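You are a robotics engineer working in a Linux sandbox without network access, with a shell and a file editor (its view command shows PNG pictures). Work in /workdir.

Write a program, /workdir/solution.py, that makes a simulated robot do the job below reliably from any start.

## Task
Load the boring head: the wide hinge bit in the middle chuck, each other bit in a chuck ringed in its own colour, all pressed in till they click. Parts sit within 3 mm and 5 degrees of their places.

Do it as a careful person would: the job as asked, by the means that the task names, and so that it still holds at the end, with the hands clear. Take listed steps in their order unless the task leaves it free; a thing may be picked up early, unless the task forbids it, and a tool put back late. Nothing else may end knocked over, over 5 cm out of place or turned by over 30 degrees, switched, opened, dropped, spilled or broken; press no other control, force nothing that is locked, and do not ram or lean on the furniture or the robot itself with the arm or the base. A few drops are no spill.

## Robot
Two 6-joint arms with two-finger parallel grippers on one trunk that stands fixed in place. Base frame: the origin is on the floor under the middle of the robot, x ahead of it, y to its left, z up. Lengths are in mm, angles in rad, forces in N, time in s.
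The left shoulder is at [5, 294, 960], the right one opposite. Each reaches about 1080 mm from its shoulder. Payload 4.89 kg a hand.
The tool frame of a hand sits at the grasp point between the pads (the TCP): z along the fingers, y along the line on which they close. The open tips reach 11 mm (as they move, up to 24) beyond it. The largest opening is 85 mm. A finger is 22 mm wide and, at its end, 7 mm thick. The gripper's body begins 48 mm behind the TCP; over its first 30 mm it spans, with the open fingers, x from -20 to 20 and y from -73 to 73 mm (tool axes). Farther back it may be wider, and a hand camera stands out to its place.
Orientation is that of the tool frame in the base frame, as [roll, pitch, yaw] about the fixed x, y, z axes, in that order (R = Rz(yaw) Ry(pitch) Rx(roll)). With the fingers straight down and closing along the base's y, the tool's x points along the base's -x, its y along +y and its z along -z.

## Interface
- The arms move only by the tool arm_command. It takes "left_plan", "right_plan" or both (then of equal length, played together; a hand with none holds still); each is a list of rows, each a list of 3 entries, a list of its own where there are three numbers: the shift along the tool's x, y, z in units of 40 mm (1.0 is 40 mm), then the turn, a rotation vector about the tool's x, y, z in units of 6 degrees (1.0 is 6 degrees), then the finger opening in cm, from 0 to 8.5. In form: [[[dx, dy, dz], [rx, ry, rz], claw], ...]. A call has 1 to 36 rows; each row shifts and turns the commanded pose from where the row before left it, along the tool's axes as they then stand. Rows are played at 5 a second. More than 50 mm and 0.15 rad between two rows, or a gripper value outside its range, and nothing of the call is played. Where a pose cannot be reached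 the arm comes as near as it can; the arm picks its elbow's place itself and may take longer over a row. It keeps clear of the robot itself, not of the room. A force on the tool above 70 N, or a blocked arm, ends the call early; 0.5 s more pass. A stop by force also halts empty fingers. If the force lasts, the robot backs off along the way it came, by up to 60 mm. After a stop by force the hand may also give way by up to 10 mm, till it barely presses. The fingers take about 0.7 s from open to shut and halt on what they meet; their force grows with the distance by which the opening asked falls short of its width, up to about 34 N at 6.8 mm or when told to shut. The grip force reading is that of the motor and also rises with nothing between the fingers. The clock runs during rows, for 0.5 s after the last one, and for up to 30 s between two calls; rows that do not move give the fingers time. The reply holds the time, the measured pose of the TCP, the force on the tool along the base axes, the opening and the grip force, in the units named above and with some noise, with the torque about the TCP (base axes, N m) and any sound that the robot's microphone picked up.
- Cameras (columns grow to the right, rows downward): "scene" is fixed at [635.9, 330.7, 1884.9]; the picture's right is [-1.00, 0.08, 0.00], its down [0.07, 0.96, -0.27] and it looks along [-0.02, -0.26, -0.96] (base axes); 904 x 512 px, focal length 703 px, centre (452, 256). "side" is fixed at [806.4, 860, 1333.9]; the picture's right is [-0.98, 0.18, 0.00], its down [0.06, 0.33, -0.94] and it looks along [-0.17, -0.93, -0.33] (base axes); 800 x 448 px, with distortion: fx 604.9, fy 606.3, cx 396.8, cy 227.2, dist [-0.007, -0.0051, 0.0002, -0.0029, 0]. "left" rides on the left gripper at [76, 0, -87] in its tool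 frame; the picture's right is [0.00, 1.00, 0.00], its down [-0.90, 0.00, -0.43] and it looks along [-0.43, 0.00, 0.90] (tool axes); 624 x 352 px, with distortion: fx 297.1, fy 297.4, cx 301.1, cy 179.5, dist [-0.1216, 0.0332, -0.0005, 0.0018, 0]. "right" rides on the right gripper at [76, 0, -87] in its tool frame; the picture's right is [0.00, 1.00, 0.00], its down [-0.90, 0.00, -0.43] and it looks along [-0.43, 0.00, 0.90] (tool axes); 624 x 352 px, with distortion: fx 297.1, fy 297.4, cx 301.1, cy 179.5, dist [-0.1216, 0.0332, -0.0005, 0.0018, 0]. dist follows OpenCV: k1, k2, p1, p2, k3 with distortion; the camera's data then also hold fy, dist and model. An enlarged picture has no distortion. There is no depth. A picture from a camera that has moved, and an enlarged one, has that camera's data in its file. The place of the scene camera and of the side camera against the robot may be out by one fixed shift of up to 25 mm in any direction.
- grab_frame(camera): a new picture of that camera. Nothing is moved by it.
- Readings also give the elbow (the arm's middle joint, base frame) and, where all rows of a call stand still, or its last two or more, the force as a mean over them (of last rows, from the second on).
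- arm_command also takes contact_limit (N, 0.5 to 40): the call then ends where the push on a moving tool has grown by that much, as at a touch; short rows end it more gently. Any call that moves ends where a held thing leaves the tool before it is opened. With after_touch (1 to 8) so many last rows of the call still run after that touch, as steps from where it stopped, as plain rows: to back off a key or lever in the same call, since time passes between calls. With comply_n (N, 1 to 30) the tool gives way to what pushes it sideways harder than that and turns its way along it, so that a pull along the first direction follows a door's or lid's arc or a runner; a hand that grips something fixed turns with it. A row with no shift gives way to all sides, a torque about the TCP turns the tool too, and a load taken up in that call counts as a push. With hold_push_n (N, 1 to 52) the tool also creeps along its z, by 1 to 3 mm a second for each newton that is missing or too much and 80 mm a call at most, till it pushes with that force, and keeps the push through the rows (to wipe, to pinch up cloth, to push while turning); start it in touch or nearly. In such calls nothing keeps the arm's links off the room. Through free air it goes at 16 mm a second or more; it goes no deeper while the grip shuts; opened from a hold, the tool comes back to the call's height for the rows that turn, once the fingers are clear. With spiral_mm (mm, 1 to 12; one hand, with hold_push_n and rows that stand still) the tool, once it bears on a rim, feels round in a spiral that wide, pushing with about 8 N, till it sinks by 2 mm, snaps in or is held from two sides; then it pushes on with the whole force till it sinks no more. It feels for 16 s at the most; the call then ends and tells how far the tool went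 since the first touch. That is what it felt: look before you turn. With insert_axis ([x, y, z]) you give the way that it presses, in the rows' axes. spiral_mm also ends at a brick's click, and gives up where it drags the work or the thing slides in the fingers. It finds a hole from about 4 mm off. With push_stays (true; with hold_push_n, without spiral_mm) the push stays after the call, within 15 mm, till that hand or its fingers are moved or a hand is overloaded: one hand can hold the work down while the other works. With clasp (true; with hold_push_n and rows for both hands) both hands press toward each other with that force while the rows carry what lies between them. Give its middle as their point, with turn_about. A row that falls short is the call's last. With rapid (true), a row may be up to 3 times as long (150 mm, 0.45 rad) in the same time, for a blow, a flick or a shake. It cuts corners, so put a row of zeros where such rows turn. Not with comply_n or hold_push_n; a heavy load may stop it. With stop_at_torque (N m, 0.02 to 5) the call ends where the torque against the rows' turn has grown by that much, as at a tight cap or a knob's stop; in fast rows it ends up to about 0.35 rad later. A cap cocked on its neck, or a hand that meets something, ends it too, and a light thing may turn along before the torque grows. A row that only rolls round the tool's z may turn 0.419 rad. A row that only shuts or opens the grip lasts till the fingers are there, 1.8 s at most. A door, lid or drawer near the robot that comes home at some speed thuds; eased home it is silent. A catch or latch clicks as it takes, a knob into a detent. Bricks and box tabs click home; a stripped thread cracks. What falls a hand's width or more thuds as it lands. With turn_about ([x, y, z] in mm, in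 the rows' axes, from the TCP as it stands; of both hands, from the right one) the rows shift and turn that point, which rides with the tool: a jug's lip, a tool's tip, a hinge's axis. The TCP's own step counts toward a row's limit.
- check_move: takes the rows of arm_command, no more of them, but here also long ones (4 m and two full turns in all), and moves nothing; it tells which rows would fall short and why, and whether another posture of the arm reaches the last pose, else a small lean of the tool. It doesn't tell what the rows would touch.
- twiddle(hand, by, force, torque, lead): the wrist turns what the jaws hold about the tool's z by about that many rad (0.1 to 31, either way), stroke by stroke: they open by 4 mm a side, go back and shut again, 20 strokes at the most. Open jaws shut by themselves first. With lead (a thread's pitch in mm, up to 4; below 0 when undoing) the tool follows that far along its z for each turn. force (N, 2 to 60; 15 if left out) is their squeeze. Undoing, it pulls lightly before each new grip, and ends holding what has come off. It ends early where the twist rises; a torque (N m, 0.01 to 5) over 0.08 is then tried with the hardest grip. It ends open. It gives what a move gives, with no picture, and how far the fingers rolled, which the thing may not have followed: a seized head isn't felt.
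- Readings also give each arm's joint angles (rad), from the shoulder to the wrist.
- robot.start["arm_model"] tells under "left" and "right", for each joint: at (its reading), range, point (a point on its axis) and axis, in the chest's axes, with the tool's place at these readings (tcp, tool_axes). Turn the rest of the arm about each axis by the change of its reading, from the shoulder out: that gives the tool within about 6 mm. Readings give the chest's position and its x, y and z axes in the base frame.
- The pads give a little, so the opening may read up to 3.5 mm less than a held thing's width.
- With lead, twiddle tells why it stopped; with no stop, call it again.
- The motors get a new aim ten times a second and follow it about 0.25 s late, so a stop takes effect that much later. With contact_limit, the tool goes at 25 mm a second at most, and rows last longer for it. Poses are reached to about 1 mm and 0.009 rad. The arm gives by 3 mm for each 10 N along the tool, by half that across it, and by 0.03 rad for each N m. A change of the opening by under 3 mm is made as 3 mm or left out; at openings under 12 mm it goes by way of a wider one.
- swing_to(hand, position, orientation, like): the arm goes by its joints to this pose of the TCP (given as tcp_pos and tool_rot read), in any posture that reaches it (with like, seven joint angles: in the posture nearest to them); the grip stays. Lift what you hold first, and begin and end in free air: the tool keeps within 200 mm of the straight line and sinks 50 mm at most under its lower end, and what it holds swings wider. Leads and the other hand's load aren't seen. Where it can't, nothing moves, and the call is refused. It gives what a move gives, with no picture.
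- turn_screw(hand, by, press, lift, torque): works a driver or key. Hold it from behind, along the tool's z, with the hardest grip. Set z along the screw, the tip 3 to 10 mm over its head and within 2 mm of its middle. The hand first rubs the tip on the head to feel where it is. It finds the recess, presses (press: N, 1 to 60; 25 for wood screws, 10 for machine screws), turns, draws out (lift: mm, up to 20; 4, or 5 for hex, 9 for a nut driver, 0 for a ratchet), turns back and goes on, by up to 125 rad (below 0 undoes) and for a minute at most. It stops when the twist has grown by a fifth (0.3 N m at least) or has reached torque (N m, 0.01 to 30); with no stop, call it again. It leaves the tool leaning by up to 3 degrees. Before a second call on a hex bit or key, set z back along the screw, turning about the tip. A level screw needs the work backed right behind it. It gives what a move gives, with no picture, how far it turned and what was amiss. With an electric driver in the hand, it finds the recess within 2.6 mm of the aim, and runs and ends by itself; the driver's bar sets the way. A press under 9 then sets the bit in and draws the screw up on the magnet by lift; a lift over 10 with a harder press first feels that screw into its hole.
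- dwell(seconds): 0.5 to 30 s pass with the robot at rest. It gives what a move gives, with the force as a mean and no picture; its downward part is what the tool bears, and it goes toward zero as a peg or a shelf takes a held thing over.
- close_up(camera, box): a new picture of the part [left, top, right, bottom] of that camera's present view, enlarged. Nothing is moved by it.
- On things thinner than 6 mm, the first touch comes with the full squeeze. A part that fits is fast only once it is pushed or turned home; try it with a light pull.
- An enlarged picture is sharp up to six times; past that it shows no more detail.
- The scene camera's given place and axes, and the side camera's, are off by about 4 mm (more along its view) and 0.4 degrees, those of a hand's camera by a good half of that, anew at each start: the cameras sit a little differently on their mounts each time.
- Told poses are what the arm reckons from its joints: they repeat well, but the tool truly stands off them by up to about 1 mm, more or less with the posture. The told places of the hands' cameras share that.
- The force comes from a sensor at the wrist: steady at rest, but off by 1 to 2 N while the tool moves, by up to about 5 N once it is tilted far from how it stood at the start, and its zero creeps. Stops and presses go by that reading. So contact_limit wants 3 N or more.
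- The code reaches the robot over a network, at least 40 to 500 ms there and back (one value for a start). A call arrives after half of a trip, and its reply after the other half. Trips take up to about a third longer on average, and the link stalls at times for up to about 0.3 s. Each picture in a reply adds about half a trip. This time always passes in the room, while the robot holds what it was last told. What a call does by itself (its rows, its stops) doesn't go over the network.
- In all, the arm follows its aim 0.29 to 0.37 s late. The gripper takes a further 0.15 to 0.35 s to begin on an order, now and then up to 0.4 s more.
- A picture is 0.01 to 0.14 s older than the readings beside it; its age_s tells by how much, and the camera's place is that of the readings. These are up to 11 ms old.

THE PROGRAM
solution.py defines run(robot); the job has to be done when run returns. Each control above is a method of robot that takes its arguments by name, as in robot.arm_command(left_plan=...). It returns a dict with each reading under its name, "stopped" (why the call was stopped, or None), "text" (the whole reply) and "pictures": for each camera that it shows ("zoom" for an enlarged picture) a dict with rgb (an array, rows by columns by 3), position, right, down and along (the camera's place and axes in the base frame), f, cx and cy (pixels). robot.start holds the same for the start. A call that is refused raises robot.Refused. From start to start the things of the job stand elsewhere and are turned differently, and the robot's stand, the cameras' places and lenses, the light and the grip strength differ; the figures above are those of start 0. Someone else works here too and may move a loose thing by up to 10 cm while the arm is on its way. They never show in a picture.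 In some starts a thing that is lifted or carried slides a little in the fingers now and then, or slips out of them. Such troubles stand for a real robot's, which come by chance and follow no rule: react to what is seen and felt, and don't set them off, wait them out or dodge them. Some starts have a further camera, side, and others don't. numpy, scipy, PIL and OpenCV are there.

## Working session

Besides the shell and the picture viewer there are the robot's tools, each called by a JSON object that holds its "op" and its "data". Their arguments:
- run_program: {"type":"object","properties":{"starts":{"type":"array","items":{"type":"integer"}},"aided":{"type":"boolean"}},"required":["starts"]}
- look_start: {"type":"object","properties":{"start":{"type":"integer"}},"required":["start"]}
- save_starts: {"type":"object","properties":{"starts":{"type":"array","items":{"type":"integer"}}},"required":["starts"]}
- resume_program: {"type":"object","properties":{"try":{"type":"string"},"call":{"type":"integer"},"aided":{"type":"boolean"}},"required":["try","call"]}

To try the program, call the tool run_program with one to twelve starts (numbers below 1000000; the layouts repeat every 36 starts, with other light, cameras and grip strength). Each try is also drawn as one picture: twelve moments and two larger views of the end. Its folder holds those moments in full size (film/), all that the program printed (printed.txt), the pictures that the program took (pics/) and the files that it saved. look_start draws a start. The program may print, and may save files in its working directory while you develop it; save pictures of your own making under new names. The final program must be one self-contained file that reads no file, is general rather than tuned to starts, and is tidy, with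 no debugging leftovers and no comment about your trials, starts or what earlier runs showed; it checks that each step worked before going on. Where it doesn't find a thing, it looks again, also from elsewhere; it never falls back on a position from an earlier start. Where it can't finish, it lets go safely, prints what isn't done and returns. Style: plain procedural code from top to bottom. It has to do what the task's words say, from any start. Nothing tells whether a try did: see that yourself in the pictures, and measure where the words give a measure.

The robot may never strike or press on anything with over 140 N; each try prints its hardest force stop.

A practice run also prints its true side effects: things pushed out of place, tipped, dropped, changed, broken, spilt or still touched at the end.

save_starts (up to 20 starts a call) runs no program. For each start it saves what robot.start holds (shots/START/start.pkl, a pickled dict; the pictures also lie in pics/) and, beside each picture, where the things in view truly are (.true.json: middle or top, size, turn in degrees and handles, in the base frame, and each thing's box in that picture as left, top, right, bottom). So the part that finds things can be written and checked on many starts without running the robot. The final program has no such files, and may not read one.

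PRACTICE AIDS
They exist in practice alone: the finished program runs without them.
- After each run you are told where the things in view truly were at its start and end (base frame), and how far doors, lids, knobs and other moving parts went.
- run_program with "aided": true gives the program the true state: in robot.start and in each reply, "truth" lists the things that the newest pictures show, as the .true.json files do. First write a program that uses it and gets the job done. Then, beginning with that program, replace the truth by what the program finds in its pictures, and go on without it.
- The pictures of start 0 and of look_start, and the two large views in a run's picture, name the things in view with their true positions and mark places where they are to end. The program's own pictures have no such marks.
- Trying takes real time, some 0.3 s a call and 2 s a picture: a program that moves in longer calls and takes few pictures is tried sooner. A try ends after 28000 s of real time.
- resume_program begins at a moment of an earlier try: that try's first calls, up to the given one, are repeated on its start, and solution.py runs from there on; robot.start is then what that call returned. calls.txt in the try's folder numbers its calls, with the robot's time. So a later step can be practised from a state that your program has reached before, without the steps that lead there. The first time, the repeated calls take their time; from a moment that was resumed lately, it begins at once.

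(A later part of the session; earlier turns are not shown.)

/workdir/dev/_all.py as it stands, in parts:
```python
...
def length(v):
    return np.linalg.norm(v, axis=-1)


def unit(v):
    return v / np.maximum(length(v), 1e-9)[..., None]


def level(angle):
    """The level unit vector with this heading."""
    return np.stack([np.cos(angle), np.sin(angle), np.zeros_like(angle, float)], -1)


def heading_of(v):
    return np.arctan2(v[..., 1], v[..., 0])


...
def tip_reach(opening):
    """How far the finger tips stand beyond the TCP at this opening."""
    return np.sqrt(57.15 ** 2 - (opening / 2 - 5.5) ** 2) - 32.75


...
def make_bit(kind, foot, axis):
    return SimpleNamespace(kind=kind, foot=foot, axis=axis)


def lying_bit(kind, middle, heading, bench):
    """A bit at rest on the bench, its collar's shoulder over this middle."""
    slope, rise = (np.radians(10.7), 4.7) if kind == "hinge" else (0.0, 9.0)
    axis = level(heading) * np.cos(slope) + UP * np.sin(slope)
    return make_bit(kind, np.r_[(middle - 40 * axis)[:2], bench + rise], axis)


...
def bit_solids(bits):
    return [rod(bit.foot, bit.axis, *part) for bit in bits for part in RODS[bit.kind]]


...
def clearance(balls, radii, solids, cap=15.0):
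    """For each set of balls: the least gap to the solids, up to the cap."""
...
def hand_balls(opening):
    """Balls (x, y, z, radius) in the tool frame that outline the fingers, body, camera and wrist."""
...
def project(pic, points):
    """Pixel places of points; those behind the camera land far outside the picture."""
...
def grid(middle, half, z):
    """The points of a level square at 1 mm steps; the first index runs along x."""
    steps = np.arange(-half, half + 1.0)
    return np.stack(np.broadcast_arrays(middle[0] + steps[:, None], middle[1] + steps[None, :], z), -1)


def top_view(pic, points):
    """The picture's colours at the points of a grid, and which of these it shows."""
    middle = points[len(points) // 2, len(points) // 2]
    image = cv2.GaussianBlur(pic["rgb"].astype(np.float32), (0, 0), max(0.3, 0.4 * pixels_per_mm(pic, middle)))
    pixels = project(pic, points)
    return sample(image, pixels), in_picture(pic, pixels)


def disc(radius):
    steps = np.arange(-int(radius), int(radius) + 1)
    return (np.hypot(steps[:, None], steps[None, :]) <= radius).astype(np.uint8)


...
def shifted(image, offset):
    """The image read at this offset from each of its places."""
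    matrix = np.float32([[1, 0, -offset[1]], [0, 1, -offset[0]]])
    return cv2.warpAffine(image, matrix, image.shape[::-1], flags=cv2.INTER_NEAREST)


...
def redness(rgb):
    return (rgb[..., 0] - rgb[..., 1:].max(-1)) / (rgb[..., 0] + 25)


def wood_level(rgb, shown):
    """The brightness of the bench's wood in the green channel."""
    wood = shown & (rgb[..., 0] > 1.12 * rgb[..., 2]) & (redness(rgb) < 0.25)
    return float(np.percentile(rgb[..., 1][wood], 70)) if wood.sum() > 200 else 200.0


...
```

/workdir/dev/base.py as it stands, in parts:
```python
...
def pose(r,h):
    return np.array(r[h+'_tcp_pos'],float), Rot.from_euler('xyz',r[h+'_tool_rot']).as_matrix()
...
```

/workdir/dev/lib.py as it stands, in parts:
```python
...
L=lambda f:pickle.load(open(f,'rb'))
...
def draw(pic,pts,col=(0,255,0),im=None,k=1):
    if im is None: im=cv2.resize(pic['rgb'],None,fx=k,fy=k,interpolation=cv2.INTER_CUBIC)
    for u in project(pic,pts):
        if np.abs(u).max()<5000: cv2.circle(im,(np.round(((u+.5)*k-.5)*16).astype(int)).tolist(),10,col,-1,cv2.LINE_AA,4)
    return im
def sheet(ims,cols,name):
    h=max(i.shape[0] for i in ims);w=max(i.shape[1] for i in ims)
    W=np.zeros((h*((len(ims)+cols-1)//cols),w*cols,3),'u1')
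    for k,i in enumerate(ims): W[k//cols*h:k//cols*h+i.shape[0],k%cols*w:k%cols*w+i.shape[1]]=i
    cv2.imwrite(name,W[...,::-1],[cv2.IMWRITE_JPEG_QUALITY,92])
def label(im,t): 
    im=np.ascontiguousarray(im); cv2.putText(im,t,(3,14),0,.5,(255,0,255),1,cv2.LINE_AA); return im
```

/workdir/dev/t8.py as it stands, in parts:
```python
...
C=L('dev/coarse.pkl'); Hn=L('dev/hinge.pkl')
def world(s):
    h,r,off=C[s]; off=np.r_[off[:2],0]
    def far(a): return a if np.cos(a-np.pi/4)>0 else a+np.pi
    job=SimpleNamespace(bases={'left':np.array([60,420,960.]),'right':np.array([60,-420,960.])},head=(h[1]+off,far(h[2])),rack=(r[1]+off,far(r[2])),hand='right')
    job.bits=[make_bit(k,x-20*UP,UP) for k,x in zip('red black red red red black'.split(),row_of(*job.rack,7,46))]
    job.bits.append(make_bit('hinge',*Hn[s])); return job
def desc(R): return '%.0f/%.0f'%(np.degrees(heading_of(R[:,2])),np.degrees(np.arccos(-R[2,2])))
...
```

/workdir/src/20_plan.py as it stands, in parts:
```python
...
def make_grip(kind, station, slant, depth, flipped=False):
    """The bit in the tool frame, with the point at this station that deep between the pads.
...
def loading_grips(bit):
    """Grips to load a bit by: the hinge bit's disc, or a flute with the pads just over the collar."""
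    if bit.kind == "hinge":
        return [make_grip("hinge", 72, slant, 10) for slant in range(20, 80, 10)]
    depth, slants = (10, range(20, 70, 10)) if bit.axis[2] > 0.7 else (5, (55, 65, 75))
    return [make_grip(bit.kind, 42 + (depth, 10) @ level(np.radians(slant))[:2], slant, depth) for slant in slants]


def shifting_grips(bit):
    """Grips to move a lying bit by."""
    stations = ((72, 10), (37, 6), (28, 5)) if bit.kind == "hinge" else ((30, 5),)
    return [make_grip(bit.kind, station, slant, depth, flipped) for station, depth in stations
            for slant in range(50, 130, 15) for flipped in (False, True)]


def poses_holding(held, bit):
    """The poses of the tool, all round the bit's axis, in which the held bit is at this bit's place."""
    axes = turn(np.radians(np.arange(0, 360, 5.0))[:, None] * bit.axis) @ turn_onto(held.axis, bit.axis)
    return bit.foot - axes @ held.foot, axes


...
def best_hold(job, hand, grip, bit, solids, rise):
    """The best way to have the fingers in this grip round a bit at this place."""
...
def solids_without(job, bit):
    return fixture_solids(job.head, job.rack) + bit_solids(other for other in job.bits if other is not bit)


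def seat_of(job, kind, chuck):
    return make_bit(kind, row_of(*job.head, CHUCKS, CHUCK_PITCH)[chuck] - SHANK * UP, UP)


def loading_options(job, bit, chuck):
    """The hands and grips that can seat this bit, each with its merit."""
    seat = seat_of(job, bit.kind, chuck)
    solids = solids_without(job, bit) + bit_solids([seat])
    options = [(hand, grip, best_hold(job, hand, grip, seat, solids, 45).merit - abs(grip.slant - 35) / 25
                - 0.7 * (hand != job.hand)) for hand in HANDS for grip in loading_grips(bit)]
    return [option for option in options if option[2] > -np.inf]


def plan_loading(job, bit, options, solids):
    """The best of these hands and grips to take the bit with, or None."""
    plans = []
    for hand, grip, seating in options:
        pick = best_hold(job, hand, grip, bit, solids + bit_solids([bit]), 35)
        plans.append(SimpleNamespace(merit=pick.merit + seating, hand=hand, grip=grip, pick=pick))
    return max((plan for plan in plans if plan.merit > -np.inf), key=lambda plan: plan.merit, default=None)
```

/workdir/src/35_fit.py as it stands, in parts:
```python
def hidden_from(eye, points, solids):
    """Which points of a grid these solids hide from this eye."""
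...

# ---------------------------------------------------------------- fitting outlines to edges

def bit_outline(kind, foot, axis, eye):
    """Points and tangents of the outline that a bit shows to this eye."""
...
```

```bash
cd /workdir; python3 - <<'E'
s=open('/workdir/src/20_plan.py').read()
s=s.replace("    solids = solids_without(job, bit) + bit_solids([seat])\n","    solids = solids_without(job, bit)\n")
s=s.replace("solids + bit_solids([bit]), 35)","solids, 35)")
s+='''

def plan_shifting(job, bit, options, targets):
    """How to lay a bit down at one of the targets, at best one that it can be loaded from; or None."""
    solids = solids_without(job, bit)
    picks = [(hand, grip, best_hold(job, hand, grip, bit, solids, 25)) for hand in HANDS for grip in shifting_grips(bit)]
    picks = sorted((pick for pick in picks if pick[2].merit > -np.inf), key=lambda pick: -pick[2].merit)[:12]
    plans = []
    for target in targets:
        loading = plan_loading(job, target, options, solids)
        # Where no target allows loading, one with the disc turned toward the robot is a step on the way.
        worth = loading.merit if loading else -50 - 10 * target.axis @ unit(target.foot * (1, 1, 0))
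        plans.append(SimpleNamespace(merit=worth - length(target.foot - bit.foot) / 150, target=target))
    best = None
    for plan in sorted(plans, key=lambda plan: -plan.merit):
        for hand, grip, pick in picks:
            if best is None or plan.merit + pick.merit - 1.5 > best.merit:
                place = best_hold(job, hand, grip, plan.target, solids, 25)
                total = plan.merit + pick.merit + place.merit
                if total > (best.merit if best else -np.inf):
                    best = SimpleNamespace(merit=total, hand=hand, grip=grip, pick=pick, place=place, target=plan.target)
    return best
'''
open('/workdir/src/20_plan.py','w').write(s)
s=open('/workdir/src/35_fit.py').read()
a=s.index('# ---------------------------------------------------------------- fitting')
s=s[:a]+'''def free_places(pic, bit, head, solids):
    """Places for a bit to lie on bare bench, a few for each heading."""
    bench, half = head[0][2] - CHUCK_HEIGHT, 300
    points = grid((head[0] + bit.foot) / 2, half, bench)
    rgb, shown = top_view(pic, points)
    wood, warmth = wood_level(rgb, shown), (rgb[..., 0] - rgb[..., 2]) / (rgb.max(-1) + 25)
    usual = np.median(warmth[shown & (np.abs(rgb[..., 1] / wood - 1) < 0.15)])
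    bare = shown & (rgb[..., 1] > 0.55 * wood) & (np.abs(warmth - usual) < 0.04 + 0.45 * usual) & (redness(rgb) < 0.2)
    bare &= ~hidden_from(pic["position"], points, solids)
    patches, _ = ndimage.label(ndimage.binary_opening(bare, disc(5)))
    room = ndimage.distance_transform_edt(patches == np.bincount(patches[patches > 0], minlength=1).argmax())
    room = np.float32(room * (patches > 0))
    far = np.float32(length(points - bit.foot) / 25 + np.maximum(length(points[..., :2]) - 820, 0) / 12)
    places = []
    for heading in np.radians(np.arange(0, 360, 20.0)):
        ahead, left = level(heading), level(heading + np.pi / 2)
        least = np.min([shifted(room, along * ahead + across * left) for along, across in
                        ((-40, 0), (-25, 0), (-10, -10), (-10, 10), (10, 0), (32, 0), (32, -20), (32, 20))], 0)
        score = np.where(least > 9, np.minimum(least, 20) - far, -np.inf)
        for _ in range(2):
            place = np.unravel_index(score.argmax(), score.shape)
            if score[place] > -np.inf:
                places.append(lying_bit(bit.kind, points[place], heading, bench))
            score[length(points - points[place]) < 60] = -np.inf
    return places


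'''+s[a:]
open('/workdir/src/35_fit.py','w').write(s)
E
cat > dev/t9.py <<'E'
__name__='x'; exec(open('/workdir/dev/t8.py').read())
for b in (make_bit('hinge',UP,UP),make_bit('red',UP,np.array([1.,0,0]))):
  for g in shifting_grips(b)[::2]+loading_grips(b):
    B=hand_balls(g.width+.5); O=hand_balls(g.width+8)
    print(b.kind,g.width,g.slant,'%.1f'%clearance(B[None,:,:3],B[:,3],bit_solids([g.held]))[0],[round(clearance(O[None,:,:3]-k*UP,O[:,3],bit_solids([g.held]))[0],1) for k in (0,6,12,20,30)])
ims=[]
for s in (map(int,sys.argv[1:]) if sys.argv[1:] else range(36)):
    job=world(s); t=time.time()
    for i,c in [(0,6),(1,5),(2,4),(3,2),(5,1),(4,0)]:
        b=job.bits[i]; st=seat_of(job,b.kind,c); b.foot,b.axis=st.foot,st.axis
    b=job.bits[6]; O=loading_options(job,b,3); p=plan_loading(job,b,O,solids_without(job,b))
    pic=L(f'shots/{s}/start.pkl')['pictures']['scene']; pic=dict(pic,position=pic['position']+np.r_[C[s][2][:2],0])
    T=free_places(pic,b,job.head,solids_without(job,b)); t1=time.time()-t
    q=plan_shifting(job,b,O,T)
    im=pic['rgb'].copy()
    for x in T: cv2.line(im,*[project(pic,x.foot+k*x.axis).astype(int).tolist() for k in (0,78)],(0,0,255),1)
    msg='direct %.1f'%p.merit if p else 'direct none'
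    if q:
        draw(pic,bit_outline('hinge',q.target.foot,q.target.axis,pic['position'])[0][::2],im=im); l=plan_loading(job,q.target,O,solids_without(job,b))
        msg+=' | %s w%d b%d flip%d pick %s %.1f o%d place %s %.1f h %.0f->%.0f load %s'%(q.hand,q.grip.width,q.grip.slant,q.grip.held.axis[0]>0,desc(q.pick.pose[1]),q.pick.merit,q.pick.opening,desc(q.place.pose[1]),q.place.merit,np.degrees(heading_of(b.axis)),np.degrees(heading_of(q.target.axis)),l and '%s%d %.1f'%(l.hand,l.grip.slant,l.merit))
    else: msg+=' | NO SHIFT'
    print(s,len(T),msg,'t %.1f %.1f'%(t1,time.time()-t),flush=True)
    u=project(pic,job.head[0]/2+b.foot/2).astype(int); im=np.pad(im,((200,200),(200,200),(0,0))); ims.append(label(im[u[1]+40:u[1]+360,u[0]+40:u[0]+360],str(s)))
sheet(ims,6,'dev/m.jpg')
E
python3 dev/t9.py
```

```text
hinge 35.0 50 0.3 [np.float64(4.1), np.float64(4.0), np.float64(4.0), np.float64(5.7), np.float64(11.9)]
hinge 35.0 65 0.3 [np.float64(4.0), np.float64(4.0), np.float64(4.0), np.float64(6.0), np.float64(11.6)]
hinge 35.0 80 0.4 [np.float64(4.0), np.float64(4.0), np.float64(4.1), np.float64(6.3), np.float64(12.0)]
hinge 35.0 95 0.4 [np.float64(4.1), np.float64(4.0), np.float64(4.2), np.float64(6.5), np.float64(12.2)]
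hinge 35.0 110 0.3 [np.float64(4.0), np.float64(4.0), np.float64(4.0), np.float64(6.0), np.float64(11.8)]
hinge 35.0 125 0.3 [np.float64(4.1), np.float64(4.0), np.float64(4.0), np.float64(5.8), np.float64(11.7)]
hinge 18 50 0.3 [np.float64(3.9), np.float64(3.9), np.float64(3.9), np.float64(3.3), np.float64(3.3)]
hinge 18 65 0.3 [np.float64(4.0), np.float64(4.0), np.float64(5.2), np.float64(9.9), np.float64(9.9)]
hinge 18 80 0.3 [np.float64(4.0), np.float64(4.0), np.float64(5.4), np.float64(10.2), np.float64(15.0)]
hinge 18 95 0.3 [np.float64(4.0), np.float64(4.0), np.float64(5.2), np.float64(9.8), np.float64(15.0)]
hinge 18 110 0.3 [np.float64(4.0), np.float64(4.0), np.float64(4.4), np.float64(7.8), np.float64(14.9)]
hinge 18 125 0.3 [np.float64(4.0), np.float64(4.0), np.float64(4.0), np.float64(5.7), np.float64(11.6)]
hinge 18 50 0.3 [np.float64(4.0), np.float64(4.0), np.float64(4.0), np.float64(6.9), np.float64(9.7)]
hinge 18 65 0.3 [np.float64(4.0), np.float64(4.0), np.float64(4.4), np.float64(7.9), np.float64(15.0)]
hinge 18 80 0.3 [np.float64(4.0), np.float64(4.0), np.float64(5.2), np.float64(9.9), np.float64(15.0)]
hinge 18 95 0.3 [np.float64(4.0), np.float64(4.0), np.float64(5.7), np.float64(10.7), np.float64(15.0)]
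hinge 18 110 0.3 [np.float64(4.0), np.float64(4.0), np.float64(5.1), np.float64(9.5), np.float64(15.0)]
hinge 18 125 0.3 [np.float64(4.0), np.float64(4.0), np.float64(4.5), np.float64(8.7), np.float64(15.0)]
hinge 35.0 20 0.3 [np.float64(4.0), np.float64(4.0), np.float64(4.0), np.float64(6.1), np.float64(14.0)]
hinge 35.0 30 0.3 [np.float64(4.0), np.float64(4.0), np.float64(4.1), np.float64(5.9), np.float64(13.0)]
hinge 35.0 40 0.4 [np.float64(4.0), np.float64(4.0), np.float64(4.0), np.float64(5.7), np.float64(12.2)]
hinge 35.0 50 0.3 [np.float64(4.1), np.float64(4.0), np.float64(4.0), np.float64(5.7), np.float64(11.9)]
hinge 35.0 60 0.3 [np.float64(4.0), np.float64(4.0), np.float64(4.0), np.float64(6.0), np.float64(11.6)]
hinge 35.0 70 0.3 [np.float64(4.0), np.float64(4.0), np.float64(4.0), np.float64(6.0), np.float64(11.8)]
red 18 50 0.3 [np.float64(4.0), np.float64(4.0), np.float64(4.2), np.float64(7.5), np.float64(15.0)]
red 18 65 0.3 [np.float64(4.0), np.float64(4.0), np.float64(4.4), np.float64(8.7), np.float64(15.0)]
red 18 80 0.3 [np.float64(4.0), np.float64(4.0), np.float64(5.2), np.float64(9.9), np.float64(15.0)]
red 18 95 0.4 [np.float64(4.0), np.float64(4.0), np.float64(5.6), np.float64(10.5), np.float64(15.0)]
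red 18 110 0.3 [np.float64(4.0), np.float64(4.0), np.float64(4.6), np.float64(9.0), np.float64(15.0)]
red 18 125 0.3 [np.float64(4.0), np.float64(4.0), np.float64(4.2), np.float64(7.8), np.float64(15.0)]
red 8 55 0.3 [np.float64(2.9), np.float64(4.0), np.float64(4.0), np.float64(6.9), np.float64(13.6)]
red 8 65 0.3 [np.float64(2.4), np.float64(4.0), np.float64(4.5), np.float64(8.8), np.float64(15.0)]
red 8 75 0.3 [np.float64(1.8), np.float64(3.7), np.float64(5.2), np.float64(10.7), np.float64(15.0)]
0 36 direct none | left w18 b80 flip1 pick -67/2 -3.2 o32 place 60/1 -2.6 h -135->120 load right40 -3.9 t 0.8 6.0
1 36 direct -5.2 | left w35 b80 flip1 pick 65/2 -1.6 o49 place -180/1 -1.7 h 131->180 load right40 -4.5 t 0.9 8.8
2 36 direct -7.2 | left w35 b80 flip1 pick -137/2 -1.8 o49 place -146/1 -1.7 h 156->160 load right50 -4.9 t 1.0 8.8
3 36 direct none | NO SHIFT t 0.7 6.5
4 36 direct -7.9 | left w35 b80 flip0 pick -39/1 -2.2 o43 place 140/1 -2.0 h 22->100 load left40 -4.9 t 0.6 9.1
5 36 direct none | left w35 b95 flip0 pick -3/16 -2.2 o49 place -93/16 -2.9 h 5->-100 load left40 -5.5 t 0.5 8.5
6 36 direct -7.8 | left w35 b80 flip0 pick 115/2 -2.2 o49 place 130/1 -2.0 h 49->80 load left40 -4.8 t 0.7 7.9
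7 36 direct -11.2 | left w35 b80 flip1 pick -33/1 -2.8 o49 place 60/1 -2.3 h -66->120 load left40 -4.9 t 0.7 5.3
8 36 direct none | NO SHIFT t 0.6 6.8
9 36 direct none | NO SHIFT t 0.7 5.7
10 36 direct -5.0 | left w35 b80 flip0 pick 117/2 -1.9 o49 place 130/1 -2.1 h 54->80 load left40 -4.8 t 0.7 7.5
11 36 direct none | NO SHIFT t 0.6 8.9
12 36 direct none | NO SHIFT t 1.0 7.4
13 36 direct none | NO SHIFT t 0.6 7.6
14 36 direct -4.7 | left w35 b80 flip1 pick -125/2 -2.7 o43 place -60/1 -2.0 h 170->-120 load left40 -5.1 t 0.9 5.9
15 36 direct -4.8 | left w35 b80 flip1 pick 60/1 -2.0 o49 place 70/2 -1.9 h 121->140 load left40 -5.3 t 0.8 5.1
16 36 direct none | NO SHIFT t 1.0 9.3
17 36 direct none | left w18 b80 flip1 pick -46/1 -3.7 o32 place -146/1 -2.5 h -92->160 load right30 -4.5 t 0.8 11.4
18 36 direct -7.8 | left w35 b65 flip1 pick 3/14 -2.0 o49 place -72/14 -2.5 h -174->100 load left40 -5.1 t 0.9 8.0
19 36 direct none | NO SHIFT t 1.1 9.0
20 36 direct none | NO SHIFT t 0.8 5.5
21 36 direct none | left w35 b80 flip1 pick 139/1 -1.6 o49 place 70/2 -2.1 h 179->140 load left40 -5.2 t 0.8 5.7
22 36 direct -9.4 | left w35 b80 flip0 pick -41/3 -2.0 o49 place -140/1 -1.8 h 34->-100 load right40 -4.1 t 0.6 5.7
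23 36 direct none | left w35 b80 flip1 pick 129/10 -8.0 o49 place -180/1 -1.4 h 43->180 load right40 -4.3 t 0.7 9.6
24 36 direct -9.2 | NO SHIFT t 1.0 7.5
25 36 direct none | left w18 b80 flip1 pick -68/2 -3.6 o26 place 60/1 -2.8 h -136->120 load left40 -5.4 t 1.0 9.5
26 36 direct none | NO SHIFT t 0.7 6.1
27 36 direct none | NO SHIFT t 1.0 8.0
28 36 direct none | NO SHIFT t 0.7 4.3
29 36 direct -8.8 | NO SHIFT t 1.0 7.8
30 36 direct none | left w18 b80 flip0 pick -114/2 -3.2 o32 place -130/1 -2.5 h -48->-80 load right40 -3.8 t 0.6 5.4
31 36 direct none | NO SHIFT t 0.7 9.0
32 36 direct -8.7 | left w35 b80 flip0 pick -23/1 -1.6 o49 place 140/1 -2.2 h 18->100 load left40 -5.0 t 0.6 7.1
33 36 direct none | left w35 b95 flip1 pick 0/16 -3.7 o49 place -180/16 -2.1 h 1->180 load right40 -4.3 t 0.6 8.2
34 36 direct -5.1 | left w35 b65 flip1 pick -50/14 -1.8 o49 place -62/14 -1.8 h 126->120 load right40 -3.7 t 0.8 5.9
35 36 direct none | NO SHIFT t 1.0 8.8
```

View /workdir/dev/m.jpg

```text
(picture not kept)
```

```bash
cd /workdir; python3 - <<'E'
s=open('/workdir/src/20_plan.py').read()
a=s.index('def shifting_grips'); b=s.index('def poses_holding')
s=s[:a]+'''def shifting_grips(bit):
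    """Grips to move a lying bit by: the collar, and for the hinge bit the disc's rim or its two faces."""
    stations = ((72, 10), (36, 6)) if bit.kind == "hinge" else ((30, 5),)
    grips = [make_grip(bit.kind, station, slant, depth, flipped) for station, depth in stations
             for slant in (55, 70, 85, 100, 115) for flipped in (False, True)]
    if bit.kind == "hinge":
        grips += [SimpleNamespace(held=make_bit("hinge", (tip_reach(12) + 7) * UP - 72 * axis, axis), width=12, slant=90)
                  for axis in (level(np.pi / 2), level(-np.pi / 2))]
    return grips


'''+s[b:]
open('/workdir/src/20_plan.py','w').write(s)
s=open('/workdir/dev/t9.py').read()
a=s.index('for b in (make_bit'); b=s.index('ims=[]')
open('/workdir/dev/t9.py','w').write(s[:a]+s[b:])
E
python3 dev/t9.py
```

```text
0 36 direct none | left w12 b90 flip1 pick -52/55 -2.7 o26 place 41/44 -1.6 h -135->120 load left40 -5.5 t 0.9 5.0
1 36 direct -5.2 | left w35 b70 flip1 pick -54/9 -1.5 o49 place 0/9 -1.7 h 131->180 load right40 -4.5 t 0.9 8.1
2 36 direct -7.2 | left w35 b70 flip1 pick -15/9 -1.9 o49 place -26/9 -1.7 h 156->160 load right50 -4.9 t 1.0 8.3
3 36 direct none | left w12 b90 flip1 pick -108/17 -1.9 o26 place -111/28 -1.9 h -57->180 load right30 -4.6 t 0.7 6.7
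4 36 direct -7.9 | left w12 b90 flip1 pick -44/25 -1.7 o20 place 31/28 -1.3 h 22->100 load left40 -4.9 t 0.6 8.9
5 36 direct none | left w12 b90 flip1 pick -70/37 -2.0 o26 place 18/22 -1.5 h 5->80 load left40 -5.4 t 0.6 7.5
6 36 direct -7.8 | left w12 b90 flip1 pick -26/37 -1.5 o26 place 3/40 -1.3 h 49->80 load left40 -4.8 t 0.7 7.9
7 36 direct -11.2 | left w35 b85 flip1 pick -79/6 -2.9 o49 place 121/6 -2.5 h -66->120 load left40 -4.9 t 0.7 5.7
8 36 direct none | left w12 b90 flip1 pick -80/47 -2.0 o26 place -8/31 -1.4 h 0->-80 load right40 -4.6 t 0.7 6.7
9 36 direct none | NO SHIFT t 0.7 5.7
10 36 direct -5.0 | left w12 b90 flip1 pick -19/33 -1.5 o26 place 3/40 -1.3 h 54->80 load left40 -4.8 t 0.8 7.3
11 36 direct none | left w12 b90 flip1 pick -94/44 -1.8 o20 place -8/31 -1.4 h -15->-80 load right50 -5.0 t 0.7 9.2
12 36 direct none | left w12 b90 flip1 pick -80/28 -2.1 o26 place 5/36 -1.4 h -149->80 load left40 -5.1 t 1.0 7.4
13 36 direct none | right w12 b90 flip1 pick 47/11 -4.0 o20 place -55/24 -2.2 h 57->-120 load right40 -4.0 t 0.7 7.5
14 36 direct -4.7 | left w12 b90 flip1 pick -112/42 -1.9 o20 place 24/37 -1.4 h 170->100 load left40 -5.3 t 1.0 5.6
15 36 direct -4.8 | left w12 b90 flip1 pick 47/34 -1.5 o26 place 46/34 -1.5 h 121->120 load left40 -4.9 t 0.8 4.5
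16 36 direct none | left w12 b90 flip1 pick -71/30 -2.2 o26 place 8/31 -1.4 h -143->80 load left40 -5.1 t 1.0 9.1
17 36 direct none | left w12 b90 flip1 pick -14/41 -1.4 o20 place 92/27 -2.2 h -92->160 load right30 -4.5 t 0.8 8.3
18 36 direct -7.8 | left w12 b90 flip1 pick -92/54 -2.3 o20 place 22/42 -1.3 h -174->100 load left40 -5.1 t 0.9 7.0
19 36 direct none | left w12 b90 flip1 pick -78/27 -2.1 o26 place 13/26 -1.4 h -146->80 load left40 -5.0 t 1.0 7.9
20 36 direct none | left w12 b90 flip1 pick -131/20 -5.1 o26 place -22/42 -1.4 h -73->-100 load left40 -5.2 t 0.8 5.3
21 36 direct none | left w12 b90 flip1 pick -103/41 -2.0 o20 place 65/36 -1.6 h 179->140 load left40 -5.2 t 0.8 5.9
22 36 direct -9.4 | left w12 b90 flip1 pick -40/36 -1.6 o26 place 24/37 -1.4 h 34->100 load left40 -5.3 t 0.6 5.0
23 36 direct none | left w12 b90 flip1 pick -33/37 -1.6 o26 place -105/36 -1.8 h 43->180 load right40 -4.3 t 0.6 8.2
24 36 direct -9.2 | left w12 b90 flip1 pick -93/33 -1.9 o26 place 49/30 -1.5 h -166->120 load left40 -5.0 t 0.9 6.9
25 36 direct none | left w12 b90 flip1 pick -74/22 -1.7 o26 place 62/20 -2.2 h -136->120 load left40 -5.4 t 0.9 7.5
26 36 direct none | left w12 b90 flip1 pick -27/37 -1.5 o26 place -5/35 -2.1 h 48->-80 load right40 -3.7 t 0.6 5.0
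27 36 direct none | left w12 b90 flip1 pick -100/15 -1.8 o20 place -3/40 -1.6 h -145->-80 load right40 -3.8 t 0.9 6.8
28 36 direct none | left w12 b90 flip1 pick -12/39 -1.5 o26 place -5/35 -2.1 h 65->-80 load right40 -3.7 t 0.6 3.7
29 36 direct -8.8 | left w12 b90 flip1 pick -96/30 -1.8 o26 place -104/37 -2.0 h -167->180 load right40 -4.3 t 0.9 7.3
30 36 direct none | left w12 b90 flip1 pick -61/11 -3.7 o26 place 43/39 -1.5 h -48->120 load left40 -5.1 t 0.5 3.9
31 36 direct none | left w12 b90 flip1 pick -37/32 -2.3 o20 place -3/40 -1.6 h 36->-80 load right40 -3.8 t 0.6 8.8
32 36 direct -8.7 | left w12 b90 flip1 pick -41/20 -1.8 o26 place 54/25 -1.5 h 18->120 load left40 -4.9 t 0.6 6.0
33 36 direct none | left w12 b90 flip1 pick -71/31 -2.2 o20 place -105/36 -1.9 h 1->180 load right40 -4.3 t 0.6 7.6
34 36 direct -5.1 | left w35 b70 flip1 pick -47/9 -1.8 o49 place -26/9 -1.6 h 126->160 load right30 -4.1 t 0.9 5.9
35 36 direct none | left w12 b90 flip1 pick -61/31 -1.4 o26 place -27/33 -1.3 h -132->-100 load right50 -5.3 t 1.0 8.9
```

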